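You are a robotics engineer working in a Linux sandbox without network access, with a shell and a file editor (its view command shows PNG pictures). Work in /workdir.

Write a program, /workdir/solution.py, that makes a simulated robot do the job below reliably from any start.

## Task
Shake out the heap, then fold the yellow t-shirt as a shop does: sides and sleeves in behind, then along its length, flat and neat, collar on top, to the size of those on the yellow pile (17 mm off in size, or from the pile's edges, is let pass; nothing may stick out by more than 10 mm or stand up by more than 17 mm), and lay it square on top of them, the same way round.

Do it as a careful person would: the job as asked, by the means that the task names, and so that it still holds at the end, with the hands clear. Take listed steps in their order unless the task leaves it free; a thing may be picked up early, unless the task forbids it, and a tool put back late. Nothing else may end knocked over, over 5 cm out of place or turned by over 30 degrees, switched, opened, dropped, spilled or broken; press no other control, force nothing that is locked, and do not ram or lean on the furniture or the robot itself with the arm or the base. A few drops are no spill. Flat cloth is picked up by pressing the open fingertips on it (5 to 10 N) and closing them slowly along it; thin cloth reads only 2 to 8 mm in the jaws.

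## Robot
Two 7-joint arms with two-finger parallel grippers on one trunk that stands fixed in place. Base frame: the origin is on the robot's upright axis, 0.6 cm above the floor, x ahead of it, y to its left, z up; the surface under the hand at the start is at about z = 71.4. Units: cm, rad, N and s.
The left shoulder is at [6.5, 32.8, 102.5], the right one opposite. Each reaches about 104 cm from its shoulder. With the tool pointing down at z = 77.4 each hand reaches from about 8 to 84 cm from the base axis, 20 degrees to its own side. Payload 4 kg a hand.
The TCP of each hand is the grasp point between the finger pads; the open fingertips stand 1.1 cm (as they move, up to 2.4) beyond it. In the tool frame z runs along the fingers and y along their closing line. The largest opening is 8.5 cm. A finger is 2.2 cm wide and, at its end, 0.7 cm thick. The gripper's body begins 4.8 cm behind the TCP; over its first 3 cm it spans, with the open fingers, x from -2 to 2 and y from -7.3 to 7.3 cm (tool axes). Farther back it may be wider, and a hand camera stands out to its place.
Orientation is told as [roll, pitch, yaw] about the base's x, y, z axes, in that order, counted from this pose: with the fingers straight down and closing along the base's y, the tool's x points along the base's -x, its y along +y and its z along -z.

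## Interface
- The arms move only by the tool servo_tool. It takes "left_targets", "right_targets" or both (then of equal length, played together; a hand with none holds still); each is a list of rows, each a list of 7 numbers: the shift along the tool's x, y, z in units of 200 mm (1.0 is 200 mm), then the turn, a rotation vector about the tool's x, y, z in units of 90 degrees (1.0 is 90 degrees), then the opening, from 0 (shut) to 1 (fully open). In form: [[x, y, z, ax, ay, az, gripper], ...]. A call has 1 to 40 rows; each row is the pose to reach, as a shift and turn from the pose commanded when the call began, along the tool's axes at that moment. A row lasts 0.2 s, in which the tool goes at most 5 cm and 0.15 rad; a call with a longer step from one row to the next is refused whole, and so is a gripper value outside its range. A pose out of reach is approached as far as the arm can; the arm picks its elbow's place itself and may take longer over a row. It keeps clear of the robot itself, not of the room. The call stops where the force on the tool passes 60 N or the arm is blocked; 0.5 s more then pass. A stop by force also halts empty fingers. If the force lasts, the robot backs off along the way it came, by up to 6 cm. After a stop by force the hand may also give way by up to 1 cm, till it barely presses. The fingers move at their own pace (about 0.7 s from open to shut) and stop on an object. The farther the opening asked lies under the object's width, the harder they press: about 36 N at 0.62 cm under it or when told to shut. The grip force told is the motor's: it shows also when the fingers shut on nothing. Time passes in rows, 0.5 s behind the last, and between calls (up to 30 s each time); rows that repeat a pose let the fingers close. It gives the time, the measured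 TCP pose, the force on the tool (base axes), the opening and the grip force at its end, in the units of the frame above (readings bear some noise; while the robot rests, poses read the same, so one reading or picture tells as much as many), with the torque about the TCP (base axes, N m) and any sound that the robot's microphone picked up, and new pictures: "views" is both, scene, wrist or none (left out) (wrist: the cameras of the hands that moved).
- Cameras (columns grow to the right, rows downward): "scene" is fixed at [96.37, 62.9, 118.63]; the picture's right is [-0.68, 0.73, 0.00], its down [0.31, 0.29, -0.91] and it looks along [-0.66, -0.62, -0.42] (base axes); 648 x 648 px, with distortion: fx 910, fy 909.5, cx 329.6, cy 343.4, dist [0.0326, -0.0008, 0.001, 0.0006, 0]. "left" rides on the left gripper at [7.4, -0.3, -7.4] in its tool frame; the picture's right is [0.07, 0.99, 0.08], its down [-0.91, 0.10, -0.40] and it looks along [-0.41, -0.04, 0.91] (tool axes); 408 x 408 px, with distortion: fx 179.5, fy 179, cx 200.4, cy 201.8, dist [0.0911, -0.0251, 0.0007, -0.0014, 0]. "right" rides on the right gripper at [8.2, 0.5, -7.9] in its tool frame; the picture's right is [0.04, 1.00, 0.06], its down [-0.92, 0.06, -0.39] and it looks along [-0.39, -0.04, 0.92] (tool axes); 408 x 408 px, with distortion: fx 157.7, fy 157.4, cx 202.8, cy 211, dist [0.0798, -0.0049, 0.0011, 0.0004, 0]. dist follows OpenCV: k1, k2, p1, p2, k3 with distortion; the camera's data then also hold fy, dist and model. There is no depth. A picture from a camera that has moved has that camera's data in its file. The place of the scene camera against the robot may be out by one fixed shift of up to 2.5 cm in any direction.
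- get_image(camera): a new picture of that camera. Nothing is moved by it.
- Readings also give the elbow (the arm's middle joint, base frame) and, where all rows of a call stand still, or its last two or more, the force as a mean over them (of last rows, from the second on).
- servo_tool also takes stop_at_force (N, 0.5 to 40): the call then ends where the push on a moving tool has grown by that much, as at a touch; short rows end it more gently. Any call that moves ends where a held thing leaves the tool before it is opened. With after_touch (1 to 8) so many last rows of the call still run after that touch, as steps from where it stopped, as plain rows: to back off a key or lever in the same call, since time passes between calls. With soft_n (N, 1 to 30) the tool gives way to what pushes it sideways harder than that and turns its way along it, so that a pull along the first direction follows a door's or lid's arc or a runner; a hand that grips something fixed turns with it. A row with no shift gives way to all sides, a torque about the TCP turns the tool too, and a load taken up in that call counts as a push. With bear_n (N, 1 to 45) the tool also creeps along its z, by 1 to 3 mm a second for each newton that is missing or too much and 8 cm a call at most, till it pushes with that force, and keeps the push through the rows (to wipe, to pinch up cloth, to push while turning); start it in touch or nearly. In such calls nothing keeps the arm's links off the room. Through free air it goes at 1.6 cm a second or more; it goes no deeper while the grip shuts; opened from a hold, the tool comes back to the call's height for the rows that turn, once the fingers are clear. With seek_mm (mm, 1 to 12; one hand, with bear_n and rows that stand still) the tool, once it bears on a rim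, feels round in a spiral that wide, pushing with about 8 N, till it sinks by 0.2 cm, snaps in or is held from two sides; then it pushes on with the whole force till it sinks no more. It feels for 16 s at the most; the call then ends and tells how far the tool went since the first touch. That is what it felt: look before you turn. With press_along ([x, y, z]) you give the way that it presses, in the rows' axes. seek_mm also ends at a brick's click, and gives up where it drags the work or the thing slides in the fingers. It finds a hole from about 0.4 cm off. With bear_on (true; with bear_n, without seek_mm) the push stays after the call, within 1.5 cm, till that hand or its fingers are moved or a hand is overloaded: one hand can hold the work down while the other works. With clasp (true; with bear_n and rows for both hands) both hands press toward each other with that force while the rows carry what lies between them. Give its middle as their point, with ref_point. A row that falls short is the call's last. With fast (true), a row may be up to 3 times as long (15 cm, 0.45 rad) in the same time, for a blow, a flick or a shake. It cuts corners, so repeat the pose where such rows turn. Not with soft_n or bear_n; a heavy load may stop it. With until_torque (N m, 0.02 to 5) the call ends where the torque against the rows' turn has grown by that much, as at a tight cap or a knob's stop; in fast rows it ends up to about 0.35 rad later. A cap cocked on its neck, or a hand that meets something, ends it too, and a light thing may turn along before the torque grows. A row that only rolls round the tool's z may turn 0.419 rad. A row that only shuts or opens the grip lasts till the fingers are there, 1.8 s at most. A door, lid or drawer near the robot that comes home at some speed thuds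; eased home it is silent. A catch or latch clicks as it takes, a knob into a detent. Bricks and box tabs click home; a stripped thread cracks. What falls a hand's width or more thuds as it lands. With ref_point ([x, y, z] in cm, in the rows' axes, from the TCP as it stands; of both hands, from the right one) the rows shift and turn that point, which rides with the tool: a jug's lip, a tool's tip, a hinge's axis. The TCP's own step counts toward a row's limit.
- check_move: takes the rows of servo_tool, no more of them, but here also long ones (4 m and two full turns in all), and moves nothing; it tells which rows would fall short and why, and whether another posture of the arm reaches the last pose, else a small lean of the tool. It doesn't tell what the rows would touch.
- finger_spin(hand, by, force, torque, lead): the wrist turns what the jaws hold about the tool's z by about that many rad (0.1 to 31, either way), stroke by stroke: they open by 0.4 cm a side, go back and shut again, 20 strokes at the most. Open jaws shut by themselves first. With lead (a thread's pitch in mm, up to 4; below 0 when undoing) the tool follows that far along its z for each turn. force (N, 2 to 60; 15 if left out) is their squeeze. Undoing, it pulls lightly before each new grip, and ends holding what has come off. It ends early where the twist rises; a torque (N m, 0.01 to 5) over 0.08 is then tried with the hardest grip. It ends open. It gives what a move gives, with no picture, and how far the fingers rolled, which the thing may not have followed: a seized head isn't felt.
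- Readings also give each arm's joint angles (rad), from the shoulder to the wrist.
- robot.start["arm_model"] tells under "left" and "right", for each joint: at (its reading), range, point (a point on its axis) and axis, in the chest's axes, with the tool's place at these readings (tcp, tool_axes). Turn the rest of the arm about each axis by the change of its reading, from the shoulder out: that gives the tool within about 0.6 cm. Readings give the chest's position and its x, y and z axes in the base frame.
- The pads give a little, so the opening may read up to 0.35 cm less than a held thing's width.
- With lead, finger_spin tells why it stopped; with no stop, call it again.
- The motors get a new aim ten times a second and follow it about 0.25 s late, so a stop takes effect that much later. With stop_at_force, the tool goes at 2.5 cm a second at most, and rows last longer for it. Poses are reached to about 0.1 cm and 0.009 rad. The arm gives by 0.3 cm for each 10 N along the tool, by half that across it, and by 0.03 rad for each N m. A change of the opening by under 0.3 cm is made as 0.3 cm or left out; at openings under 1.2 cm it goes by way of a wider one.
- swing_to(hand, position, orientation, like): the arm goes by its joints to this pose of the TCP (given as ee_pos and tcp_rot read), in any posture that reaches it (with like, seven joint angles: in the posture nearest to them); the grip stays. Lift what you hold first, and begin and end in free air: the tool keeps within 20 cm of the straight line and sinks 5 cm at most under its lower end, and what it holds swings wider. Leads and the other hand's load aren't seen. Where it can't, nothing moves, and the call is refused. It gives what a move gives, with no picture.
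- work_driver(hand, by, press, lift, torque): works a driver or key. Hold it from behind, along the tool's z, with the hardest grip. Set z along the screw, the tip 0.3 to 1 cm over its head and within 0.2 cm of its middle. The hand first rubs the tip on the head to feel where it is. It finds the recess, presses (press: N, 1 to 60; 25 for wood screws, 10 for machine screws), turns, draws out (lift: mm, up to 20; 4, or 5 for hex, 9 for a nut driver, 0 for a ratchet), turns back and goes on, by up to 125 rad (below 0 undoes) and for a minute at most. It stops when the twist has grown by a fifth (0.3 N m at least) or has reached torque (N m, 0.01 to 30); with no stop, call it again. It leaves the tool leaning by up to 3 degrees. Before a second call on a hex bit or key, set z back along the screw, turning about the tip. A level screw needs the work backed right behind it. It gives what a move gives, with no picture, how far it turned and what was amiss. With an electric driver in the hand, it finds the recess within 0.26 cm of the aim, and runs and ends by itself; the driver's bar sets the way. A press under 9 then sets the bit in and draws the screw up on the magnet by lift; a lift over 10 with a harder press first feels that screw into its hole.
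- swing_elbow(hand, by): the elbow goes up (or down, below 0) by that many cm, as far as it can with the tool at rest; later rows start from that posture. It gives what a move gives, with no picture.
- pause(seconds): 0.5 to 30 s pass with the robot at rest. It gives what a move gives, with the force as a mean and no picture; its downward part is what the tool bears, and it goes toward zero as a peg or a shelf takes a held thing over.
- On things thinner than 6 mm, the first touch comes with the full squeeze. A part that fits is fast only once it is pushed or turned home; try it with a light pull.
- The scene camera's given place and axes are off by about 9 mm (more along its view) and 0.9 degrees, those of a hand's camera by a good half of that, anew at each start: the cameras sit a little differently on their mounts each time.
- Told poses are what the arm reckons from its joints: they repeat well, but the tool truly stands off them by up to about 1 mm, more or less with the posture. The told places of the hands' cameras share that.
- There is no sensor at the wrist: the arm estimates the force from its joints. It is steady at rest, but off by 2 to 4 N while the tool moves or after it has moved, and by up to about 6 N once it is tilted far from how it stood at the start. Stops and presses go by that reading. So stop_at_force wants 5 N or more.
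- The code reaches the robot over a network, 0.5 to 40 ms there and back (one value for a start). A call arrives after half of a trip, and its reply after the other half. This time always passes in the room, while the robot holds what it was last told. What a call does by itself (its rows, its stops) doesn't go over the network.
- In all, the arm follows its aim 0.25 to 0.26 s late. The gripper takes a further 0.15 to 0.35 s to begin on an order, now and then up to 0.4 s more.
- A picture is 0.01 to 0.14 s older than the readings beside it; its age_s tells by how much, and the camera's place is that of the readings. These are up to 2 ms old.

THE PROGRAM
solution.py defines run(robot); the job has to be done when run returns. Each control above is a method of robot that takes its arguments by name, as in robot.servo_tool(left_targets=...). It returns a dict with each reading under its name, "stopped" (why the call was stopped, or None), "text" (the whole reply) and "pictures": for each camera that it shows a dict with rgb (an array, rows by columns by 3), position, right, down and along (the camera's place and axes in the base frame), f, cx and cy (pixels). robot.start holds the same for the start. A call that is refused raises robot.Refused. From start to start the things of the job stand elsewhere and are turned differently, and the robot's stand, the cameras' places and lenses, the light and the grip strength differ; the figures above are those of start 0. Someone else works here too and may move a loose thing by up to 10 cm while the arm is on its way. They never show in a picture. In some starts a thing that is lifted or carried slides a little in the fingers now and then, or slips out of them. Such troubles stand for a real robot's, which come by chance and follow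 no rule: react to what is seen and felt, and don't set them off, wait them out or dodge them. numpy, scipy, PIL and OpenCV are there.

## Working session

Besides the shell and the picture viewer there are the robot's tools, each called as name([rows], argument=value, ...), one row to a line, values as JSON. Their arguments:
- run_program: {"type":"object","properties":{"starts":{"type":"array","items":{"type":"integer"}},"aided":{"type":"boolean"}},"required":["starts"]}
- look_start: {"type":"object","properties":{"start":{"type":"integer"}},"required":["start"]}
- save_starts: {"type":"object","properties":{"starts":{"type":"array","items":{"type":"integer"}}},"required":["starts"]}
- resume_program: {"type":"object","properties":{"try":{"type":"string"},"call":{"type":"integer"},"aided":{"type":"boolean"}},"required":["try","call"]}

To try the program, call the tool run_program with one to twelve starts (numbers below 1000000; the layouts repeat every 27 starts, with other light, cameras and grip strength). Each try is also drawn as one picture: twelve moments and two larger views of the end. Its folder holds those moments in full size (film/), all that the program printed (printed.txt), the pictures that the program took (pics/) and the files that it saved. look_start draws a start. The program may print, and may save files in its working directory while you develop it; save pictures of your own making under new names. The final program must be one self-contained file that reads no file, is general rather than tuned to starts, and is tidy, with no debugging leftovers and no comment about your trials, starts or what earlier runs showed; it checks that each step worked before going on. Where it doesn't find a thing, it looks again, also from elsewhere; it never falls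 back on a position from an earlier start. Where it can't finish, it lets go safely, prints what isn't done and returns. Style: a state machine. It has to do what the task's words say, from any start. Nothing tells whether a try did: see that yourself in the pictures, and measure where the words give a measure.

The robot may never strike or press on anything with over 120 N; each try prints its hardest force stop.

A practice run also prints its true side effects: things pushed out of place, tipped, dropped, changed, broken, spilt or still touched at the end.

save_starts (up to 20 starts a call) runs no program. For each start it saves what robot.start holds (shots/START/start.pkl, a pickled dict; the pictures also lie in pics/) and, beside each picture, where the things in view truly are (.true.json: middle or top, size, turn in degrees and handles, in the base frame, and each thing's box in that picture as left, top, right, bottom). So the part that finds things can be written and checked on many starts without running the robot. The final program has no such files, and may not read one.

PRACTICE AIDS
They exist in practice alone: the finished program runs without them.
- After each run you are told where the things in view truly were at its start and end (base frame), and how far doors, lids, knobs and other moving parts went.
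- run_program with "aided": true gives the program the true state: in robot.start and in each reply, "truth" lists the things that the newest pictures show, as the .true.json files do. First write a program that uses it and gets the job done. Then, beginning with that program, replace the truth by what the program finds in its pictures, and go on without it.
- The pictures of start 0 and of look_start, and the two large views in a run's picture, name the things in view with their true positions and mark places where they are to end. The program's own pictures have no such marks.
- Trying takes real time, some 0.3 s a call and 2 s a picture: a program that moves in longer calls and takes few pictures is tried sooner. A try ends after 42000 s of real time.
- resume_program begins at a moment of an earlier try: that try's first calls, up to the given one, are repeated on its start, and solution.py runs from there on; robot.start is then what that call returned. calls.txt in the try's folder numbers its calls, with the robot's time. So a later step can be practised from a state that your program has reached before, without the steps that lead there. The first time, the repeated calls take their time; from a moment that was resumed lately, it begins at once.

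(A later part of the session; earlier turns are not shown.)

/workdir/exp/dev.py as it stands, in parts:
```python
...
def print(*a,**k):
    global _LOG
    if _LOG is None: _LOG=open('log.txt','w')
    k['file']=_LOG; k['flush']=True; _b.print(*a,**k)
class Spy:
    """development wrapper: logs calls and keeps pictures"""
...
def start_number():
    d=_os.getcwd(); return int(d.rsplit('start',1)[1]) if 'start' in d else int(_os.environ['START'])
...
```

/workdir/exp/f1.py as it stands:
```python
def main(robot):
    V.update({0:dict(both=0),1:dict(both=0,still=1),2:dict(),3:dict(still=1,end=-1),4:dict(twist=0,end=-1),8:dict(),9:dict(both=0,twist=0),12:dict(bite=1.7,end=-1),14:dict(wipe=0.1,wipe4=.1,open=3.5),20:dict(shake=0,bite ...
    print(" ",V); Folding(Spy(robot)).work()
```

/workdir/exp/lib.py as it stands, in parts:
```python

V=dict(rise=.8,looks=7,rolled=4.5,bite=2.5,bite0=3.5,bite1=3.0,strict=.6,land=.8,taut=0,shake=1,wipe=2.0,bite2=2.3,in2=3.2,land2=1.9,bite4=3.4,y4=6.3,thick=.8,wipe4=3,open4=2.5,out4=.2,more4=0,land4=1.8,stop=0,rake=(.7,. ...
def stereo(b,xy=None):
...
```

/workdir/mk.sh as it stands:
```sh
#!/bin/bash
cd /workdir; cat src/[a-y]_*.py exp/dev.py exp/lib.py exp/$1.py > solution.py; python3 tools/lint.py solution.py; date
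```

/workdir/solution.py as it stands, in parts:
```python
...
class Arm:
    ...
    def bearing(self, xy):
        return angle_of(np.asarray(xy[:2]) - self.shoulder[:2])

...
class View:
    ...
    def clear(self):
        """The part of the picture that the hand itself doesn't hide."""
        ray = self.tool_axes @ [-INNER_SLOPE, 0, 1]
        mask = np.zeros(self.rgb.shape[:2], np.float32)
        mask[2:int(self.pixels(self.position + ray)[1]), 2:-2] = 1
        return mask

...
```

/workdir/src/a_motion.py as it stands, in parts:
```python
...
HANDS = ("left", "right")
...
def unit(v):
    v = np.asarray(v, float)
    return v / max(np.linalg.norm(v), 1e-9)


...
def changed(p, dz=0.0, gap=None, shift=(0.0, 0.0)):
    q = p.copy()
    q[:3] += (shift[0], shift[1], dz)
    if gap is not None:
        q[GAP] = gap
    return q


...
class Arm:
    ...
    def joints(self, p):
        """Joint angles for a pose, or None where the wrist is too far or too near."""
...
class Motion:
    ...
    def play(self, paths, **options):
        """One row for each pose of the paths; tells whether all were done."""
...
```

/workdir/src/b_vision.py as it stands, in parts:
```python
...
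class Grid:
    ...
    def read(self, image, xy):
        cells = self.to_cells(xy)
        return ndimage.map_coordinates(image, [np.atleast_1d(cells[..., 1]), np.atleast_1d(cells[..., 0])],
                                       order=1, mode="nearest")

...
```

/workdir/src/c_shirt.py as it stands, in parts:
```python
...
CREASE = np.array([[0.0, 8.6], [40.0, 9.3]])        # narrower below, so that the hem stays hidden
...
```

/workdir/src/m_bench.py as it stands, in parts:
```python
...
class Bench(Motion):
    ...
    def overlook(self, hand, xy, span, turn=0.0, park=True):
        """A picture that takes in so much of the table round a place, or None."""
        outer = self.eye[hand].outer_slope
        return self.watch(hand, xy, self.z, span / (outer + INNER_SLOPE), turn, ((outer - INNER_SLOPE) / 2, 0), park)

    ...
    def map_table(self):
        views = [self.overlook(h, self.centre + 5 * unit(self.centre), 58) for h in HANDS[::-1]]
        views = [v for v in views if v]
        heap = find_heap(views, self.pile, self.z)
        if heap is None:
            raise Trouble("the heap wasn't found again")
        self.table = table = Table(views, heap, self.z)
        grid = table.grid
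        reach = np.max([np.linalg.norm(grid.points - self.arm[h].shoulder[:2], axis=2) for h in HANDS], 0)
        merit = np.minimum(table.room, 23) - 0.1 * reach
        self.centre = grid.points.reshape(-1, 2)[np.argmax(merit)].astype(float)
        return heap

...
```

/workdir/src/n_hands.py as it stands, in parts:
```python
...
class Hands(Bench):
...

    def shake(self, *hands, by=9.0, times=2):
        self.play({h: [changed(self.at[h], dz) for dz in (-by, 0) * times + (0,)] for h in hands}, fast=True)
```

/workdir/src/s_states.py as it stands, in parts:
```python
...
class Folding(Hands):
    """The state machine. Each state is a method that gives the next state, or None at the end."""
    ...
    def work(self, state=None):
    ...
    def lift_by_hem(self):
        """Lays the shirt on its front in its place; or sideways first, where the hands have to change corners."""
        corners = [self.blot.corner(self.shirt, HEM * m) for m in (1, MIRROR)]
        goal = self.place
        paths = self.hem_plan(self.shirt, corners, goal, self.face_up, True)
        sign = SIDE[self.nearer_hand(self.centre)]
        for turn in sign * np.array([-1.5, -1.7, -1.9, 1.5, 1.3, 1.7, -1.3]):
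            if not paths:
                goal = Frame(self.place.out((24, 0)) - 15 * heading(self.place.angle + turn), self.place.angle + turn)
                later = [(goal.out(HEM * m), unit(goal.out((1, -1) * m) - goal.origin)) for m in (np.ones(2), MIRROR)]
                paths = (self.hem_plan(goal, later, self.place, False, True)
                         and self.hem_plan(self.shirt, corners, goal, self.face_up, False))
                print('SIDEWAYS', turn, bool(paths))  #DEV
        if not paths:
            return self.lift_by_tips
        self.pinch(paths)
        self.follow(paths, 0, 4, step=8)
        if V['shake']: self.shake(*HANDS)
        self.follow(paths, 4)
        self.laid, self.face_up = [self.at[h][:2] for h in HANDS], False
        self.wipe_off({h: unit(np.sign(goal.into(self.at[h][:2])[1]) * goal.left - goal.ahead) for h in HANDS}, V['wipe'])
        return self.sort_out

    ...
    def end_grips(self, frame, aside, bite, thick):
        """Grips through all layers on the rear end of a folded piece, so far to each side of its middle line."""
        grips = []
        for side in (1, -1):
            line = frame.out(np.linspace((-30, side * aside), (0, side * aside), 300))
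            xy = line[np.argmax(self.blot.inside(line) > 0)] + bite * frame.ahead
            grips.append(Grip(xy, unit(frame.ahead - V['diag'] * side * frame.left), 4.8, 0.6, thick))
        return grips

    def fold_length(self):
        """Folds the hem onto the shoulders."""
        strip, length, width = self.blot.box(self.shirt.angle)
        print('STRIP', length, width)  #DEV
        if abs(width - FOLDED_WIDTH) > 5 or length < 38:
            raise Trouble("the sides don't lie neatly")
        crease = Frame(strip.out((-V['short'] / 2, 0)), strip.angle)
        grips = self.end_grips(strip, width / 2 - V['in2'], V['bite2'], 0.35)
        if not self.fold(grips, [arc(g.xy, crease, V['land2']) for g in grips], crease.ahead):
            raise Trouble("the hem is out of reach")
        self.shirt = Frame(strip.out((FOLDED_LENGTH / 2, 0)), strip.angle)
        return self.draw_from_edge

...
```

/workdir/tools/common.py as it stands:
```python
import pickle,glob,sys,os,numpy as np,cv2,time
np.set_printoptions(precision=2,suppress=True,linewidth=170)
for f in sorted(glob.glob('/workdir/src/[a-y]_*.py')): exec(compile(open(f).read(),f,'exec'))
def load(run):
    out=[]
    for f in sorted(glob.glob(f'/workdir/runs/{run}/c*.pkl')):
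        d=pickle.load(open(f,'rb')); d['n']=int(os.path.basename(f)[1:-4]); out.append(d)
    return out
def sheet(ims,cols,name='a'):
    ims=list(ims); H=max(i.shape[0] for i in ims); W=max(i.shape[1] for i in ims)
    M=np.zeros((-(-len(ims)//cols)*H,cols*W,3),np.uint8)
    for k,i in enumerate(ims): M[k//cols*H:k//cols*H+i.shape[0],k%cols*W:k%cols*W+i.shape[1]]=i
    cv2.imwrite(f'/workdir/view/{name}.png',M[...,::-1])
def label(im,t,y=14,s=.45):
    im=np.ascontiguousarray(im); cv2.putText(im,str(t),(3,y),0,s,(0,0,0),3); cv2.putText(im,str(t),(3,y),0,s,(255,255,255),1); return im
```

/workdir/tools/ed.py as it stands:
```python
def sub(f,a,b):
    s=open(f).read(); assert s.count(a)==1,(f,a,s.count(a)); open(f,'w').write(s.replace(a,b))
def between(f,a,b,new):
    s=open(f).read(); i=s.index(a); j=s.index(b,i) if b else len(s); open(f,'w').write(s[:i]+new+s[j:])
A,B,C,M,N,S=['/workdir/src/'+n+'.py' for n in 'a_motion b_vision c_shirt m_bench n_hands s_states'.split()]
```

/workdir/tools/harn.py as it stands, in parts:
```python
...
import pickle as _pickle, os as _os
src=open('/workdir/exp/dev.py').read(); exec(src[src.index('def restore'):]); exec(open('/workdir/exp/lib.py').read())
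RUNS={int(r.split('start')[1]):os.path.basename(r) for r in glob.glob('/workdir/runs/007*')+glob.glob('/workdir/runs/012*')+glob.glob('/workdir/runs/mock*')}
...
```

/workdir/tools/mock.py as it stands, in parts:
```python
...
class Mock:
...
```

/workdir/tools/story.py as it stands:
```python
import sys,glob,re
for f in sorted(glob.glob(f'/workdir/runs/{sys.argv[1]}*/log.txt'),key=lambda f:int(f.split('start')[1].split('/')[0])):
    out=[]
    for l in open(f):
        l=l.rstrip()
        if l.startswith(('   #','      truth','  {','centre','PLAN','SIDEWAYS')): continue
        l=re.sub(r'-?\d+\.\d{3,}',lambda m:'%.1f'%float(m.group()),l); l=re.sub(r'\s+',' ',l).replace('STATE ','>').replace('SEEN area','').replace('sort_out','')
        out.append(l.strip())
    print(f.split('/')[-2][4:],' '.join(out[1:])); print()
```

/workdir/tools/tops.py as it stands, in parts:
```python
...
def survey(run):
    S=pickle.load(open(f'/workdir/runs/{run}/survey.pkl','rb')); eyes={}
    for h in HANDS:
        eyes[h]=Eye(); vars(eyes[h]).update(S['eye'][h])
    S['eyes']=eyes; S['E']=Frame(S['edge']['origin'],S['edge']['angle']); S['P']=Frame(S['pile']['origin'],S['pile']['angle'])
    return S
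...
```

View /workdir/view/a.png

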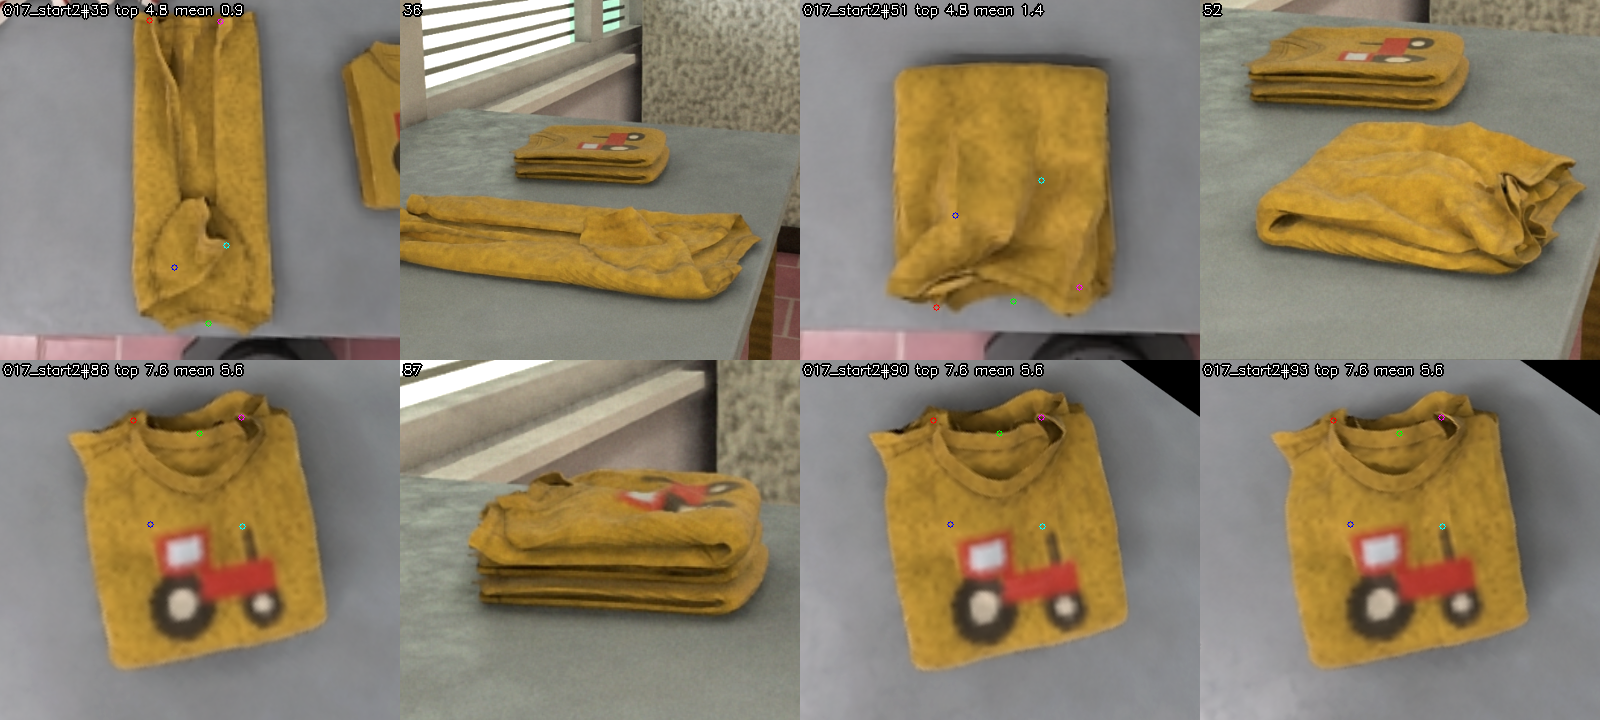

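View /workdir/runs/017_start2/film.png

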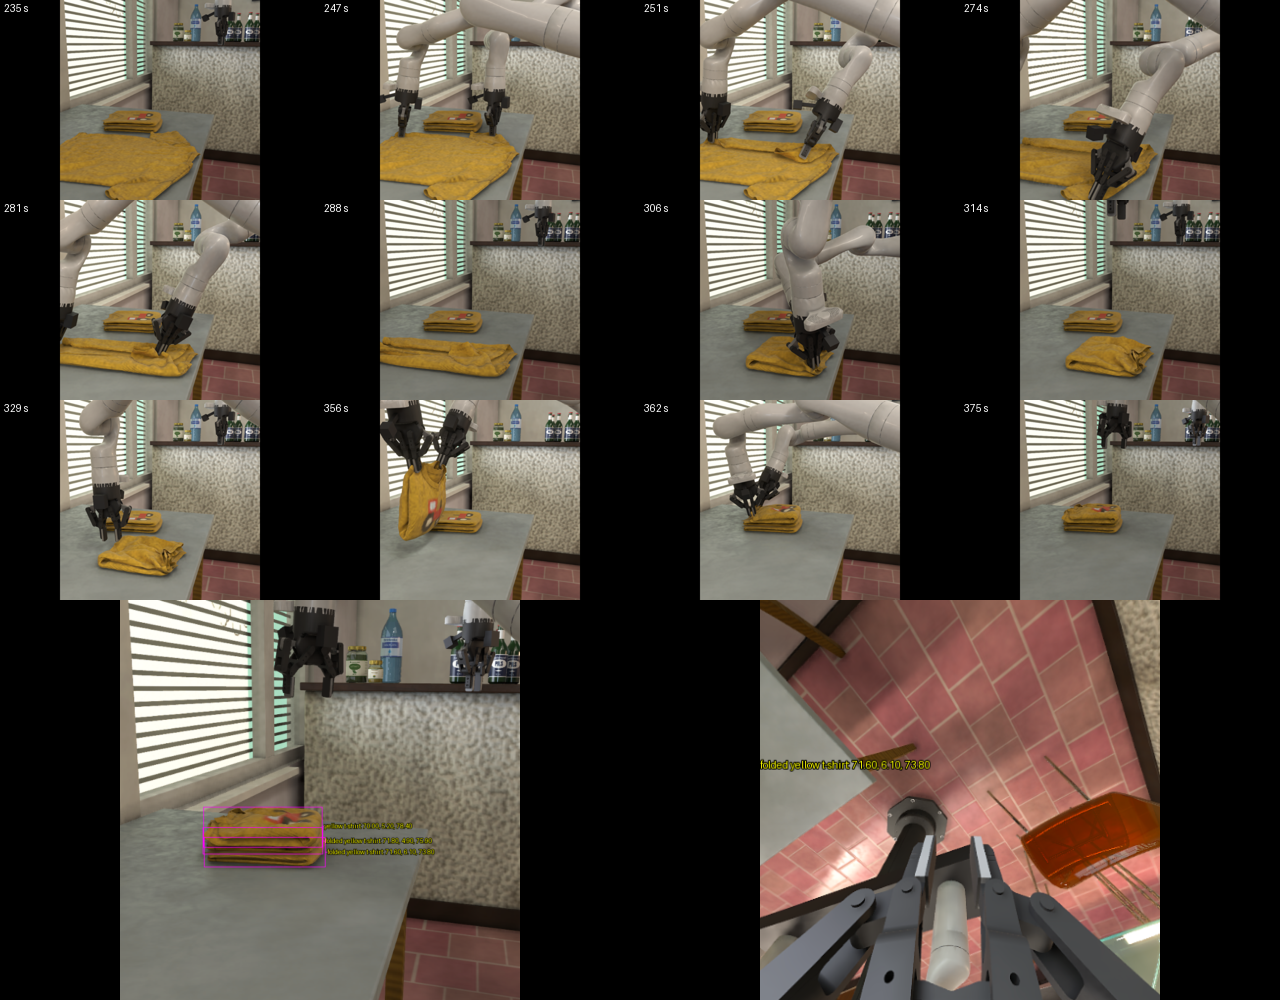

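```bash
cd /workdir && python3 tools/story.py 013 | cut -c1-900; grep -E "^   #(20[89]|21[0-9]) |PLAN|SIDEW" runs/013_start12/log.txt | tail -18 | cut -c1-420
```

```text
start0 > 48 268 hem 0.00 ink 0.0 >shake_out 52 >spread 81 WIDTH 48.6 > 94 972 hem 0.66 ink 0.0 >lift_by_tips 98 >shake_out 98 >spread 127 WIDTH 48.7 > 138 1093 hem 0.65 ink 0.0 >lift_by_tips 142 >spread 147 WIDTH 50.7 > 157 1066 hem 0.99 ink 0.0 flat 0.56 up True rolled 9.6 off [51.82 -1.95] 174.2 >lift_by_hem 161 > 174 1468 hem 1.00 ink 0.0 flat 0.97 up False rolled 0.1 off [-0.14 -0.79] -0.0 >fold_side 178 fold_side: a pinch took no cloth >recover 195

start1 > 48 282 hem 0.00 ink 0.0 >shake_out 52 >spread 81 WIDTH 49.7 > 93 817 hem 0.00 ink 0.0 >lift_by_tips 97 >spread 102 WIDTH 48.9 > 114 1011 hem 1.00 ink 0.0 flat 0.62 up True rolled 12.5 off [52.17 2.87] -175.9 >lift_by_hem 118 > 131 1447 hem 1.00 ink 0.0 flat 1.00 up False rolled -0.3 off [0.03 0.79] -0.2 >fold_side 135 SIDE moved [-1.42 -0.82] -0.5 1.0 [(2, -10.3, 15.7), (10, -12.2, 15.8), (20, -14.4, 15.9), (30, -20.3, 23.1), (38, -17.9, 18.7)] >fold_side 163 fold_side: a pinch took no cloth >recover 180

start2 > 48 261 hem 0.00 ink 0.0 >shake_out 52 >spread 81 WIDTH 43.9 > 92 787 hem 0.00 ink 0.0 >lift_by_tips 96 >spread 101 WIDTH 34.5 > 111 1065 hem 1.00 ink 0.0 flat 0.72 up True rolled 9.7 off [49.6 1.23] 173.6 >lift_by_hem 115 > 128 1467 hem 1.00 ink 0.0 flat 0.88 up False rolled 0.1 off [-0.47 0.16] 3.7 >fold_side 132 SIDE moved [-0.79 -0.95] -0.1 1.0 [(2, -9.6, 15.8), (10, -10.4, 15.7), (20, -10.1, 16.1), (30, -9.6, 23.2), (38, -9.0, 19.3)] >fold_side 160 SIDE moved [0. 0.] 0.0 0.3 [(2, -9.0, 9.5), (10, -9.7, 9.3), (20, -9.4, 9.4), (30, -8.9, 9.4), (38, -8.3, 9.3)] >fold_length 176 STRIP 44.3 18.4 fold_length: the cloth slipped out of a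 hand >recover 184

start3 > 48 284 hem 0.00 ink 0.0 >shake_out 52 >spread 81 WIDTH 47.0 > 94 569 hem 0.84 ink 50.6 flat 0.16 up False rolled 13.4 off [28.83 22.49] -127.0 >lift_by_hem 98 > 111 1030 hem 0.99 ink 52.2 flat 0.68 up True rolled 10.0 off [21.93 26.14] -84.6 >lift_by_hem 115 > 128 1412 hem 1.00 ink 0.0 flat 0.99 up False rolled -0.2 off [-0.46 0.81] -3.4 >fold_side 132 SIDE moved [-1.67 -0.36] -2.2 0.9 [(2, -9.9, 15.7), (10, -11.0, 15.8), (20, -10.7, 15.9), (30, -9.7, 20.0), (38, -9.0, 18.1)] >fold_side 160 SIDE moved [0. 0.] 0.0 1.0 [(2, -11.1, 8.8), (10, -11.8, 8.8), (20, -11.3, 8.6), (30, -10.7, 8.4), (38, -10.2, 8.5)] >fold_length 176 STRIP 43.7 19.5 >stack 188 PACKET 22.9 20.5 [(-8, -9.2, 9.2), (-4, -9.8, 9.7), (0, -10.3, 10.3), (4, -10.8, 10.6), (8, -11.3, 10.9)] >check 209 RESULT [ 0.74 -0.38] -0.5 23.9 21.2

start4 > 48 279 hem 0.00 ink 1.8 >shake_out 52 >spread 81 WIDTH 42.4 > 96 714 hem 0.75 ink 0.0 flat 0.30 up True rolled 13.4 off [30.24 20.5 ] -127.2 >lift_by_hem 100 > 113 1015 hem 0.67 ink 9.4 >lift_by_tips 117 >spread 122 WIDTH 46.9 > 133 791 hem 0.49 ink 0.0 >lift_by_tips 137 >spread 142 WIDTH 46.9 > 154 1057 hem 1.00 ink 0.0 flat 0.69 up True rolled 10.2 off [48.29 1.26] 174.3 >lift_by_hem 158 > 171 1364 hem 1.00 ink 0.0 flat 1.00 up False rolled 2.1 off [-2.89 0.94] 0.4 >fold_side 175 fold_side: a pinch took no cloth >recover 192

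start8 > 48 364 hem 0.00 ink 0.0 >shake_out 52 >spread 81 WIDTH 49.3 > 92 912 hem 0.77 ink 0.0 flat 0.42 up True rolled 1.3 off [18.7 18.81] -89.7 >lift_by_hem 96 lift_by_hem: the cloth slipped out of a hand >recover 102 > 107 245 hem 0.00 ink 0.0 >shake_out 111 >spread 140 WIDTH 51.5 > 151 1103 hem 0.48 ink 0.0 >lift_by_tips 155 >spread 160 WIDTH 46.8 > 170 838 hem 0.68 ink 0.0 >lift_by_tips 174 >spread 179 WIDTH 44.1 > 189 672 hem 0.48 ink 0.0 >lift_by_tips 193 >spread 198 WIDTH 48.2 > 209 760 hem 0.65 ink 0.0 >lift_by_tips 213 >spread 218 WIDTH 43.8 > 229 : the shirt wouldn't come to lie neatly

start9 > 48 355 hem 0.00 ink 0.0 >shake_out 52 >spread 81 WIDTH 49.2 > 93 836 hem 0.63 ink 0.0 >lift_by_tips 97 >spread 102 WIDTH 50.1 > 112 1143 hem 1.00 ink 0.0 flat 0.50 up True rolled 10.3 off [53.83 -1.45] 175.0 >lift_by_hem 116 > 129 1493 hem 0.00 ink 0.0 >lift_by_tips 133 >spread 138 WIDTH 50.9 > 147 1049 hem 0.00 ink 0.0 >lift_by_tips 151 >spread 156 WIDTH 35.5 > 166 1358 hem 0.84 ink 51.2 flat 0.91 up True rolled 0.9 off [ 17.61 -24.42] 64.7 >lift_by_hem 170 lift_by_hem: the cloth slipped out of a hand >recover 176 > 181 240 hem 0.00 ink 0.0 >shake_out 185 shake_out: the cloth slipped out of a hand >recover 191 > 192 : the shirt wouldn't come to lie neatly

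start12 > 48 341 hem 0.00 ink 0.0 >shake_out 52 >spread 81 WIDTH 48.2 > 93 982 hem 0.82 ink 0.0 flat 0.46 up True rolled 4.8 off [ 24.26 -21.9 ] 113.4 >lift_by_hem 97 > 110 1348 hem 1.00 ink 49.8 flat 0.84 up True rolled 0.2 off [-1.33 -0.78] 6.5 >lift_by_hem 114 > 127 1000 hem 0.85 ink 0.0 flat 0.61 up False rolled 11.4 off [20.82 29.27] -86.8 >lift_by_hem 131 lift_by_hem: a pinch took no cloth >recover 136 > 141 267 hem 0.00 ink 0.0 >shake_out 145 >spread 174 WIDTH 46.1 > 185 899 hem 0.65 ink 51.0 >lift_by_tips 189 >spread 194 WIDTH 51.4 > 205 1055 hem 1.00 ink 9.0 flat 0.58 up False rolled 10.5 off [50.78 0.49] 179.7 >lift_by_hem 209 lift_by_hem: a hand didn't get to its place >recover 218 > 223 : the shirt wouldn't come to lie neatly

start14 > 48 343 hem 0.00 ink 0.0 >shake_out 52 shake_out: the cloth slipped out of a hand >recover 71 > 72 705 hem 0.71 ink 14.0 >shake_out 76 >spread 105 WIDTH 50.5 > 117 892 hem 0.00 ink 0.0 >lift_by_tips 121 >spread 126 WIDTH 45.8 > 137 1052 hem 0.99 ink 0.0 flat 0.66 up True rolled 11.1 off [48.67 -3.03] 175.7 >lift_by_hem 141 > 154 1462 hem 1.00 ink 0.0 flat 1.00 up False rolled 0.3 off [-0.97 -0.26] 1.0 >fold_side 158 fold_side: a pinch took no cloth >recover 175

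start20 > 51 355 hem 0.00 ink 0.0 >shake_out 55 >spread 85 WIDTH 48.1 > 98 827 hem 0.00 ink 0.0 >lift_by_tips 102 >spread 107 WIDTH 47.3 > 117 1049 hem 0.99 ink 0.0 flat 0.65 up True rolled 11.1 off [50.25 -3.6 ] 175.9 >lift_by_hem 121 > 133 1450 hem 1.00 ink 0.0 flat 0.99 up False rolled -0.7 off [ 0.84 -0.35] 0.7 >fold_side 137 fold_side: a pinch took no cloth >recover 154

start21 > 48 262 hem 0.00 ink 0.0 >shake_out 52 >spread 81 WIDTH 44.4 > 91 1037 hem 1.00 ink 0.0 flat 0.63 up True rolled 12.3 off [49.94 -7.51] 168.5 >lift_by_hem 95 > 107 1488 hem 1.00 ink 0.0 flat 1.00 up False rolled -0.2 off [-0.72 0.41] 1.9 >fold_side 111 fold_side: the cloth slipped out of a hand >recover 129

start26 > 48 234 hem 0.00 ink 0.0 >shake_out 52 >spread 81 WIDTH 47.2 > 91 739 hem 0.59 ink 47.0 >lift_by_tips 95 >shake_out 95 >spread 124 WIDTH 51.7 > 136 1049 hem 0.79 ink 59.0 flat 0.49 up False rolled 7.9 off [27.61 23.66] -101.8 >lift_by_hem 140 >lift_by_tips 140 >spread 145 WIDTH 50.8 > 155 992 hem 1.00 ink 13.7 flat 0.54 up False rolled 11.2 off [49.89 1.75] -177.8 >lift_by_hem 159 > 172 956 hem 1.00 ink 0.0 flat 0.52 up False rolled 11.1 off [22.65 26.92] -89.5 >lift_by_hem 176 > 189 1415 hem 1.00 ink 0.0 flat 1.00 up False rolled -0.3 off [-0.29 -1.02] 1.5 >fold_side 193 SIDE moved [-0.42 -1.06] 0.3 0.9 [(2, -8.8, 15.8), (10, -8.3, 15.8), (20, -8.9, 15.9), (30, -8.4, 19.2), (38, -9.1, 18.9)] >fold_side 209 SIDE moved [0. 0.] 0.0 0.7 [(2, -7.8, 10.1), (10, -8.3, 10.5), (20, -9.1, 9.6), (30, -9.5, 8.7), (38, -10.8, 7.5)] >fold_length 225 STRIP 43.6 18.2 >stack 237 PACKET 22.0 19.

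SIDEWAYS -1.5 True
PLAN 0.59 26 ('right', array([50.14, 12.77, 72.35, -0.52, -0.22,  0.12,  2.9 ]), array([83.21, 23.97, 74.05,  1.  ,  0.64,  0.48,  0.  ])) ('left', array([79.23, 20.53, 72.25,  0.79,  0.11,  0.11,  2.9 ]), array([76.96, 52.6 , 73.04,  2.31,  0.05,  0.01,  0.  ]))
PLAN 1.04 26 ('left', array([69.6 , 59.57, 71.99, -0.23,  0.  , -0.  ,  3.8 ]), array([69.17, 57.72, 92.15,  0.43,  0.  ,  0.  ,  0.  ])) ('right', array([50.56, 17.13, 71.99,  2.29,  0.  ,  0.  ,  3.8 ]), array([52.  , 18.38, 92.24,  2.94,  0.03,  0.04,  0.  ]))
   #208 get_image  {'camera': 'left'} t= real=3015
   #209 get_image  {'camera': 'scene'} t= real=3016
PLAN 0.52 26 ('right', array([47.31, 14.65, 72.35, -0.24, -0.24,  0.06,  2.9 ]), array([83.21, 23.97, 74.19,  1.26,  0.64,  0.48,  0.  ])) ('left', array([76.81, 23.31, 72.08,  0.81,  0.  ,  0.  ,  2.9 ]), array([76.96, 52.6 , 73.04,  2.31,  0.05,  0.01,  0.  ]))
PLAN 0.48 26 ('left', array([39.24, 44.02, 72.08, -1.88,  0.  , -0.  ,  2.9 ]), array([47.65, 16.06, 73.8 , -0.24,  0.32, -0.39,  0.  ])) ('right', array([45.33, 14.6 , 72.08, -0.57,  0.  ,  0.  ,  2.9 ]), array([75.76, 24.31, 73.83,  1.07,  0.46,  0.38,  0.  ]))
SIDEWAYS -1.5 True
   #210 servo_tool l8 r8 {'fast': True} t=393.4 real=3020 | l [39.09, 43.92, 89.94] F[-0.4, -1.2, -1.2] o=2.95 | r [45.28, 14.72, 89.92] F[-0.2, -0.7, -0.3] o=3.08
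   #211 servo_tool l5 r5  t=395.0 real=3024 | l [39.09, 43.96, 74.72] F[0.2, 1.3, 1.8] o=2.92 | r [45.2, 14.6, 74.76] F[-0.4, -1.2, 0.6] o=2.8
   #212 servo_tool l5 r5 {'bear_n': 7} t=396.5 real=3035 | l [39.21, 43.93, 74.66] F[-0.9, 0.7, 6.2] o=3.0 | r [45.31, 14.72, 74.66] F[-0.3, -0.6, 7.5] o=2.85
   #213 servo_tool l3 r3  t=398.8 real=3054 | l [39.32, 43.9, 74.73] F[-1.2, -1.6, 7.8] o=0.2 | r [45.36, 14.82, 74.73] F[0.7, 0.5, 7.2] o=0.2
   #214 get_image  {'camera': 'scene'} t= real=3055
   #215 servo_tool l19 r19 {'fast': True} t=403.3 real=3088 | l [40.21, 40.33, 122.72] F[-0.7, 0.4, -0.3] o=0.2 | r [67.42, 46.38, 121.33] F[-1.7, -4.7, -1.9] o=0.2
   #216 get_image  {'camera': 'scene'} t= real=3089
   #217 servo_tool l5 r5 {'fast': True} t=405.6 real=3104 | l [40.57, 40.6, 122.31] F[8.2, 3.1, -5.4] o=0.2 | r [67.91, 48.13, 103.23] F[-7.2, -4.9, 0.2] o=0.2 stops so far: 1 stopped in row 5 (right hand): the arm was blocked; the commanded pose is now the measured one
   #218 servo_tool l16 r16  t=409.4 real=3129 | l [46.46, 16.52, 76.0] F[-0.5, 0.5, -0.7] o=0.2 | r [75.32, 23.69, 77.78] F[-1.5, -2.8, 0.0] o=0.2 stops so far: 1
   #219 servo_tool l6 r6  t=412.0 real=3146 | l [46.63, 16.66, 99.35] F[-1.4, 1.6, -1.8] o=0.2 | r [75.25, 23.53, 98.54] F[-1.3, -2.6, -0.6] o=0.2 stops so far: 1
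```

```bash
cd /workdir && python3 - <<'E'
import json,numpy as np
L=json.load(open('tools/layouts.json'))
for k,l in L.items():
    e=l['edge']; a=e[2]; ah=np.array([np.cos(a),np.sin(a)]); lf=np.array([-ah[1],ah[0]])
    f=lambda p:np.round([(np.array(p[:2])-e[:2])@ah,np.array(p[:2])@lf],0)
    print(k,'edge %.0f dist %.0f'%(np.degrees(a),np.array(e[:2])@ah),'heap',f(l['heap']),'pile',f(l['pile']),'%.0f'%np.degrees(l['pile'][2]-a),'tray',f(l['tray']))
E
./mk.sh f2; OMP_NUM_THREADS=1 python3 tools/mock.py 5 2; grep -v '^   #' /tmp/mock/5/log.txt | grep -v truth | cut -c1-200 | head -40
```

```text
2 edge 12 dist 41 heap [21. 30.] pile [ 30. -10.] 11 tray [18. 66.]
3 edge 1 dist 42 heap [21. 22.] pile [ 19. -16.] 30 tray [18. 62.]
4 edge 6 dist 41 heap [26. 19.] pile [ 20. -12.] 29 tray [19. 63.]
6 edge 10 dist 46 heap [20.  8.] pile [ 18. -30.] -15 tray [17. 57.]
7 edge 9 dist 43 heap [27. 19.] pile [ 18. -29.] -2 tray [17. 58.]
8 edge 6 dist 44 heap [19. 21.] pile [ 22. -11.] -24 tray [18. 62.]
9 edge -3 dist 39 heap [25. 17.] pile [ 20. -23.] -10 tray [17. 57.]
10 edge 10 dist 43 heap [27. 18.] pile [ 20. -22.] 10 tray [17. 62.]
11 edge -2 dist 39 heap [20. 13.] pile [ 29. -19.] -2 tray [18. 56.]
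12 edge 12 dist 44 heap [22. 30.] pile [ 28. -13.] -31 tray [19. 64.]
13 edge 1 dist 38 heap [25. 27.] pile [28. -7.] 30 tray [17. 71.]
17 edge -1 dist 38 heap [21. 26.] pile [ 33. -12.] 14 tray [17. 70.]
19 edge -8 dist 42 heap [23. 30.] pile [ 22. -10.] -1 tray [17. 64.]
20 edge 15 dist 43 heap [23. 27.] pile [ 26. -13.] -23 tray [18. 64.]
21 edge 12 dist 43 heap [26. 18.] pile [ 29. -11.] -27 tray [18. 63.]
22 edge 0 dist 37 heap [18. 18.] pile [ 21. -19.] 6 tray [17. 59.]
24 edge -9 dist 42 heap [24. 28.] pile [ 23. -12.] 30 tray [17. 65.]
25 edge -8 dist 44 heap [20. 24.] pile [ 23. -22.] -11 tray [17. 61.]
0 edge -5 dist 44 heap [22. 23.] pile [ 31. -23.] 4 tray [17. 66.]
5 edge -37 dist 42 heap [29. 23.] pile [ 20. -10.] 32 tray [17. 67.]
14 edge 5 dist 43 heap [24. 22.] pile [ 24. -14.] -16 tray [17. 61.]
26 edge 2 dist 42 heap [17. 11.] pile [ 24. -20.] 33 tray [17. 56.]
23 edge -10 dist 43 heap [14. 28.] pile [ 16. -18.] 0 tray [18. 56.]
15 edge 14 dist 41 heap [20. 28.] pile [ 29. -11.] -18 tray [17. 63.]
1 edge 6 dist 43 heap [26. 20.] pile [ 29. -23.] 4 tray [18. 50.]
18 edge 12 dist 41 heap [22. 26.] pile [ 21. -15.] 12 tray [17. 60.]
16 edge -5 dist 41 heap [23. 23.] pile [ 20. -23.] -6 tray [17. 49.]
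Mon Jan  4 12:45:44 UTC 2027
5 t=229 cpu=181 sort_out 29 1.64 20 1.46 20 1.39 20 2.73 20 2.95 20 3.07 20 2.02 20 0.98 20 1.64 20 1.46 20 1.39 20 2.73 20 2.95 20 3.07 20 2.02 20 0.93 20 1.64 20 1.46 20 1.39 20 2.73 20 2.95 20 3.07 20 2.02 20 0.98 20 1.64 20 1.46 20 1.39 20 2.73 2
2 t=262 cpu=12 check 18 0.46 20 0.53 20 2.74 20 0.52 20 0.52 20 slide 0  1.89 20 1.95 20 0.13 0  0.49 20
  {'rise': 0.8, 'looks': 7, 'rolled': 4.5, 'bite': 2.5, 'bite0': 3.5, 'bite1': 3.0, 'strict': 0.6, 'land': 0.8, 'taut': 0, 'shake': 1, 'wipe': 2.0, 'bite2': 2.3, 'in2': 3.2, 'land2': 1.9, 'bite4': 3.4
STATE survey 0
centre [ 70.31 -15.14] [23.06  7.13] z 72.59850063468443 pile [ 43.83 -45.7 ] -4.974137318277743 76.22200859873278 place [44.5  12.13] 11.459155902616475
STATE sort_out 48
SEEN area 258 hem 0.00 ink 0.0
STATE shake_out 51
STATE spread 77
WIDTH 41.768343534438394
STATE sort_out 85
SEEN area 1094 hem 1.00 ink 0.0
   flat 0.68 up True rolled 10.7 off [52.55 -6.14] 168.51761823408023
STATE lift_by_hem 88
PLAN 1.64 20 ('right', array([88.12, -7.56, 73.2 , -0.27,  0.57, -0.19]), array([-1.43,  0.19, -0.25]), array([-1.77,  0.17, -0.3 ])) ('left', array([63.3 ,  6.68, 72.84, -0.  ,  0.25, -0.04]), array(
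SIDEWAYS 1.5 False
PLAN 1.46 20 ('right', array([86.51, -3.84, 73.1 , -0.07,  0.5 , -0.07]), array([-1.35,  0.2 , -0.2 ]), array([-1.77,  0.18, -0.25])) ('left', array([59.36,  5.19, 72.56,  0.2 ,  0.01, -0.03]), array(
SIDEWAYS 1.7 False
PLAN 1.39 20 ('right', array([83.5 , -1.44, 73.05, -0.13,  0.44, -0.09]), array([-1.27,  0.24, -0.1 ]), array([-2.03,  0.17, -0.4 ])) ('left', array([57.06,  2.67, 72.84, -0.13,  0.24, -0.07]), array(
SIDEWAYS 1.9 False
PLAN 2.73 20 ('right', array([ 49.32, -21.78,  72.84,  -0.91,  -0.13,   0.22]), array([-0.01,  0.  ,  0.  ]), array([ 0.59,  0.15, -0.01])) ('left', array([ 75.41, -32.38,  73.38,  -0.91,   0.52,  -0.
SIDEWAYS -1.5 False
PLAN 2.95 20 ('right', array([ 51.31, -25.49,  72.56,  -0.71,   0.02,   0.03]), array([0.59, 0.19, 0.13]), array([0.59, 0.18, 0.02])) ('left', array([ 78.99, -30.7 ,  73.42,  -0.71,   0.67,  -0.53]), 
SIDEWAYS -1.3 False
PLAN 3.07 20 ('right', array([ 52.32, -15.92,  72.84,  -1.63,   0.05,   0.25]), array([0.43, 0.23, 0.1 ]), array([ 0.07,  0.17, -0.  ])) ('left', array([ 71.56, -33.32,  73.34,  -1.11,   0.37,  -0.66]
SIDEWAYS -1.7 False
PLAN 2.02 20 ('right', array([ 88.95, -11.52,  73.29,  -0.47,   0.61,  -0.35]), array([-1.51,  0.15,  0.03]), array([-1.77,  0.15, -0.01])) ('left', array([66.98,  7.41, 72.84,  0.06,  0.25, -0.02]), 
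SIDEWAYS 1.3 False
STATE lift_by_tips 88
PLAN 0.98 20 ('left', array([63.55,  9.42, 72.83,  0.43,  0.24,  0.07]), array([-0.24,  0.23, -0.09]), array([-0.24,  0.23, -0.09])) ('right', array([ 63.89, -39.47,  72.83,  -0.65,   0.22,  -0.12]), 
STATE spread 92
WIDTH 41.35309143023636
STATE sort_out 98
SEEN area 1094 hem 1.00 ink 0.0
   flat 0.68 up True rolled 10.6 off [52.56 -6.1 ] 168.6372068848826
STATE lift_by_hem 101
PLAN 1.64 20 ('right', array([88.12, -7.56, 73.2 , -0.27,  0.57, -0.19]), array([-1.43,  0.19, -0.25]), array([-1.77,  0.17, -0.3 ])) ('left', array([63.3 ,  6.68, 72.84, -0.  ,  0.25, -0.04]), array(
SIDEWAYS 1.5 False
PLAN 1.46 20 ('right', array([86.51, -3.84, 73.1 , -0.07,  0.5 , -0.07]), array([-1.35,  0.2 , -0.2 ]), array([-1.77,  0.18, -0.25])) ('left', array([59.36,  5.19, 72.56,  0.2 ,  0.01, -0.03]), array(
SIDEWAYS 1.7 False
PLAN 1.39 20 ('right', array([83.5 , -1.44, 73.05, -0.13,  0.44, -0.09]), array([-1.27,  0.24, -0.1 ]), array([-2.03,  0.17, -0.4 ])) ('left', array([57.06,  2.67, 72.84, -0.13,  0.24, -0.07]), array(
SIDEWAYS 1.9 False
```

```bash
cd /workdir && cat > /tmp/d5.py <<'E'
import sys,os,runpy,numpy as np
sys.path.insert(0,'/workdir/tools'); import mock
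st=5; d='/tmp/mock/x'; os.makedirs(d,exist_ok=True); os.chdir(d); os.environ['START']='5'
S=runpy.run_path('/workdir/solution.py'); m=mock.Mock(st,S)
H=S['Hands']; oc=H.carries; oh=H.holding; import collections
fails=collections.Counter()
def holding(self,hand,stop,yaw,lean):
    r=oh(self,hand,stop,yaw,lean)
    if r is None: fails[(tuple(np.round(stop.xy)),stop.height,abs(yaw-self.arm[hand].bearing(stop.xy))>2.7)]+=1
    return r
def carries(self,hand,pinches,course,*a):
    fails.clear(); r=oc(self,hand,pinches,course,*a)
    print(hand,len(pinches),len(r),np.round(course[0].xy),np.round(course[-1].xy),[(tuple(map(int,k[0])),k[1],bool(k[2]),v) for k,v in fails.most_common(3)] if len(r)<5 else '')
    carries.n+=1
    if carries.n>60: sys.exit()
    return r
carries.n=0
H.carries=carries; H.holding=holding
S['run'](m)
E
OMP_NUM_THREADS=1 python3 /tmp/d5.py 2>&1 | cut -c1-200 | sed -n '17,44p'
```

```text
left 6 0 [ 84. -16.] [ 82. -36.] [((82, -36), 0.8, False, 10), ((64, -27), 9, False, 7), ((78, -34), 5, False, 3)]
right 49 47 [60. -1.] [ 95. -11.] 
right 12 40 [ 84. -16.] [ 82. -36.] 
left 65 50 [60. -1.] [ 95. -11.] 
left 67 50 [70.  4.] [63.  5.] 
right 0 0 [ 53. -19.] [88. -9.] []
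right 34 41 [70.  4.] [63.  5.] 
left 0 0 [ 53. -19.] [88. -9.] []
left 67 50 [70.  4.] [63.  5.] 
right 0 0 [ 53. -19.] [88. -9.] []
right 34 50 [70.  4.] [63.  5.] 
left 0 0 [ 53. -19.] [88. -9.] []
left 67 50 [70.  4.] [63.  5.] 
right 0 0 [ 53. -19.] [88. -9.] []
right 34 20 [70.  4.] [63.  5.] 
left 0 0 [ 53. -19.] [88. -9.] []
left 67 50 [70.  4.] [63.  5.] 
right 0 0 [ 53. -19.] [88. -9.] []
right 34 20 [70.  4.] [63.  5.] 
left 0 0 [ 53. -19.] [88. -9.] []
left 9 0 [ 84. -13.] [ 82. -36.] [((82, -36), 0.8, False, 22), ((64, -27), 9, False, 7), ((78, -34), 5, False, 5)]
right 58 50 [57. -4.] [ 95. -11.] 
right 10 31 [ 84. -13.] [ 82. -36.] 
left 69 50 [57. -4.] [ 95. -11.] 
left 67 50 [70.  4.] [60.  3.] 
right 0 0 [ 53. -19.] [86. -6.] []
right 34 8 [70.  4.] [60.  3.] 
left 0 0 [ 53. -19.] [86. -6.] []
```

```bash
cd /workdir && ls runs/*_start5/survey.pkl; cat tools/tops.py | head -30; cat > /tmp/m5.py <<'E'
import pickle,numpy as np,cv2,glob
T=[]
for f in ['/tmp/mock/5/survey.pkl']+glob.glob('/workdir/runs/*_start5/survey.pkl'):
    S=pickle.load(open(f,'rb')); T.append(np.dstack([(S['room']>0)*200,(S['top']>0)*100,(S['top']>0)*100]).astype('u1'))
cv2.imwrite('/workdir/view/a.png',np.hstack(T))
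E
python3 /tmp/m5.py
```

```text
runs/007_start5/survey.pkl
exec(open('/workdir/tools/common.py').read())
def survey(run):
    S=pickle.load(open(f'/workdir/runs/{run}/survey.pkl','rb')); eyes={}
    for h in HANDS:
        eyes[h]=Eye(); vars(eyes[h]).update(S['eye'][h])
    S['eyes']=eyes; S['E']=Frame(S['edge']['origin'],S['edge']['angle']); S['P']=Frame(S['pile']['origin'],S['pile']['angle'])
    return S
def views(run,S,first=0):
    for d in load(run):
        if d['n']<first: continue
        for h,p in d['pictures'].items():
            if h=='scene': continue
            ax=Rotation.from_euler('xyz',d['state'][h+'_tcp_rot']).as_matrix()*[-1,1,-1]
            v=View(p,S['eyes'][h],ax); v.n=d['n']; v.hand=h; v.truth=next((t for t in d['truth'] or [] if t['name']=='yellow t-shirt'),None); v.state=d['state']
            yield v
def top(v,S,size=(56,64),cell=.2,centre=None,dz=.5,up=None):
    G=Grid(S['centre'] if centre is None else centre,size,cell,S['E'].angle if up is None else up)
    im,=G.draw(v,S['z']+dz,v.rgb); im=np.ascontiguousarray(im)
    g=im[im.sum(2)>0].mean(); im=np.clip(im*(125/g),0,255).astype('u1')
    return G,im
def marks(G,im,v):
    if v.truth:
        for k,c in enumerate(v.truth['own_corners']+[v.truth['neck']]):
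            cv2.circle(im,tuple(np.round(G.to_cells(c[:2])).astype(int)),3,[(255,0,0),(255,0,255),(0,0,255),(0,255,255),(0,255,0)][k],1)
```

View /workdir/view/a.png

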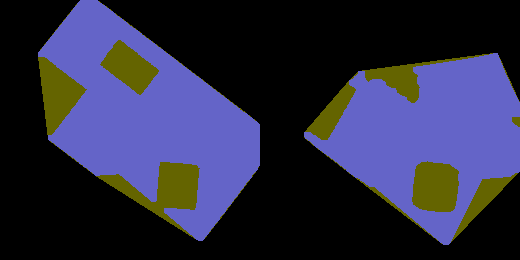

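```bash
cd /workdir && cat > /tmp/e.py <<'E'
exec(open('/workdir/tools/ed.py').read())
sub(M,"""        views = [self.overlook(h, self.centre + 5 * unit(self.centre), 58) for h in HANDS[::-1]]
""","""        views = [self.overlook(h, self.centre + farther * unit(self.centre), 58)
                 for h, farther in (("right", 5), ("right", -10), ("left", 5))]
""")
between(N,"    def shake(",None,'''    def shake(self, *hands, by=9.0):
        """Two quick strokes down and up, unless a joint would have to swing far for them."""
        ends = [[self.arm[h].joints(changed(self.at[h], dz)) for dz in (0, -by)] for h in hands]
        if all(a is not None and b is not None and np.abs(a - b).max() < 0.5 for a, b in ends):
            self.play({h: [changed(self.at[h], dz) for dz in (-by, 0, -by, 0, 0)] for h in hands}, fast=True)
        else: print('NOSHAKE', ends)  #DEV
''')
sub(S,"        if V['shake']: self.shake(*HANDS)\n","        if goal is self.place:\n            self.shake(*HANDS)\n")
sub(S,"""V['bite2'], 0.35)
""","""V['bite2'], 0.35)
        if V['one']: grips = [g._replace(inward=strip.ahead, strict=1.5) for g in self.end_grips(strip, 0, 3.2, 0.35)[:1]]
""")
sub(S,"* side * frame.left), 4.8, 0.6, thick))","* side * frame.left), max(4.8, bite + 1.4), 0.6, thick))")
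sub('/workdir/exp/lib.py',"bite0=3.5","one=0,bite0=3.5")
open('/workdir/exp/f1.py','w').write('''def main(robot):
    L=dict(short=3.2,bite4=4.2); k=start_number()%27
    V.update(dict(looks=8,bite2=2.8),**{0:dict(one=1),1:dict(**L),3:dict(one=1,**L),5:dict(),6:dict(**L),7:dict(one=1,**L),10:dict(),13:dict(**L),14:dict(one=1),17:dict(),20:dict(one=1,**L),21:dict(**L)}.get(k,{}))
    if V['one']: CREASE[0,1]=7.6
    print(" ",V); Folding(Spy(robot)).work()
''')
E
python3 /tmp/e.py; ./mk.sh f1;  OMP_NUM_THREADS=1 python3 tools/mock.py 0 1 3 5 6 7 10 13 14 17 20 21; grep -c NOSHAKE /tmp/mock/*/log.txt | grep -v ':0'
```

```text
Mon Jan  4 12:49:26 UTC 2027
0 t=255 cpu=12 check 18 0.46 20 1.36 20 1.26 20 1.36 20 1.01 20 slide 0  1.37 20 1.08 0  0.15 0  0.50 20
1 t=260 cpu=12 check 18 0.46 20 0.86 20 2.04 20 0.86 20 0.92 20 slide 0  1.08 20 1.43 20 0.14 0  0.50 20
3 t=261 cpu=11 check 18 0.46 20 0.79 20 1.84 20 0.80 20 0.77 20 slide 0  1.67 20 0.90 0  0.15 0  0.62 20
5 t=263 cpu=12 check 18 0.45 20 1.06 20 6.92 27 1.06 20 0.51 20 slide 0  1.07 20 5.14 20 0.12 0  0.66 20
    reach right t=144.0 [ 48.35 -13.57  99.27  -0.72   0.95   0.04   0.3 ] 28.9 [ 0.87  0.13  0.    2.39  1.73  0.66 -3.11]
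    reach right t=144.2 [ 49.8  -11.92  95.69  -0.72   0.96   0.06   0.3 ] 28.3 [ 0.86  0.27  0.    2.4   1.98  0.69 -3.4 ]
6 t=266 cpu=12 check 18 0.48 20 1.10 20 2.27 20 1.10 20 0.84 20 slide 0  1.52 20 1.80 20 0.16 0  0.51 20
7 t=261 cpu=11 check 18 0.47 20 1.09 20 2.15 20 1.09 20 0.68 20 slide 0  1.99 20 1.15 0  0.15 0  0.51 20
10 t=266 cpu=12 check 18 0.47 20 0.82 20 1.82 20 0.82 20 0.75 20 slide 0  1.83 20 1.56 20 0.15 0  0.66 20
13 t=261 cpu=12 check 18 0.45 20 0.56 20 1.63 20 0.61 20 0.57 20 slide 0  1.78 20 1.19 20 0.14 0  0.74 20
14 t=263 cpu=11 check 18 0.46 20 0.66 20 2.28 20 0.63 20 0.65 20 slide 0  1.89 20 0.83 0  0.14 0  0.50 20
17 t=258 cpu=11 check 18 0.44 20 0.75 20 1.39 20 0.66 20 0.70 20 slide 0  1.29 20 0.98 20 0.14 0  0.49 20
20 t=254 cpu=10 check 18 0.46 20 0.52 20 3.08 20 0.52 20 0.48 20 slide 0  2.13 20 0.32 0  0.13 0  0.49 20
21 t=262 cpu=11 check 18 0.46 20 0.53 20 2.97 20 0.53 20 0.46 20 slide 0  1.79 20 2.30 20 0.14 0  0.50 20
/tmp/mock/0/log.txt:2
/tmp/mock/1/log.txt:1
/tmp/mock/13/log.txt:1
/tmp/mock/14/log.txt:1
/tmp/mock/17/log.txt:1
/tmp/mock/20/log.txt:4
/tmp/mock/21/log.txt:2
/tmp/mock/3/log.txt:1
/tmp/mock/5/log.txt:1
```

```bash
cd /workdir && grep -h -B3 NOSHAKE /tmp/mock/{0,1,3,20,21}/log.txt | grep NOSHAKE | sed 's/array//g; s/  */ /g' | cut -c1-250
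```

```text
NOSHAKE [[([0.65, 0.61, 0. , 0.39, 0. , 1.39, 0. ]), ([0.65, 0.49, 0. , 0.92, 0. , 0.98, 0. ])]]
NOSHAKE [[([ 0.64, 0.64, 0. , 0.37, -0. , 1.32, -0. ]), ([ 0.64, 0.52, 0. , 0.9 , -0. , 0.92, -0. ])]]
NOSHAKE [[([ 0.48, 0.52, 0. , 0.45, -0. , 1.57, 0. ]), ([ 0.48, 0.4 , 0. , 0.97, -0. , 1.17, 0. ])]]
NOSHAKE [[([ 0.44, 0.48, 0. , 0.47, 0. , 1.59, -0. ]), ([ 0.44, 0.35, 0. , 1. , 0. , 1.2 , -0. ])]]
NOSHAKE [[([ 0.18, 0.42, 0. , 0.46, 0. , 1.86, -0. ]), ([ 0.18, 0.27, 0. , 1.01, 0. , 1.46, -0. ])]]
NOSHAKE [[([-0.53, 0.13, 0. , 1.14, 0. , 1.87, 0.09]), ([-0.53, 0.1 , 0. , 1.47, 0. , 1.57, 0.09])], [([ 0.82, 0.64, 0. , 0.39, -0. , 1.86, -0.21]), ([ 0.82, 0.52, 0. , 0.91, -0. , 1.46, -0.21])]]
NOSHAKE [[([-0.77, 0.16, 0. , 1.21, -0.47, 1.94, -1.19]), ([-0.77, 0.15, 0. , 1.51, -0.44, 1.67, -1.06])], [None, ([ 0.8 , 0.56, 0. , 0.86, -0.21, 1.4 , 1.03])]]
NOSHAKE [[([-0.55, 0.14, 0. , 1.15, -0.23, 1.91, -1.35]), ([-0.55, 0.11, 0. , 1.48, -0.21, 1.62, -1.28])], [None, ([ 0.8 , 0.56, 0. , 0.86, -0.21, 1.4 , 1.03])]]
NOSHAKE [[([ 0.23, 0.42, 0. , 0.52, 0. , 1.75, -0. ]), ([ 0.23, 0.29, 0. , 1.04, 0. , 1.37, -0. ])]]
NOSHAKE [[([-0.29, 0.16, 0. , 1.13, 0. , 1.86, 0.08]), ([-0.29, 0.13, 0. , 1.45, 0. , 1.56, 0.08])], [([ 0.85, 0.66, 0. , 0.39, -0. , 1.79, 0.22]), ([ 0.85, 0.54, 0. , 0.9 , -0. , 1.4 , 0.22])]]
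```

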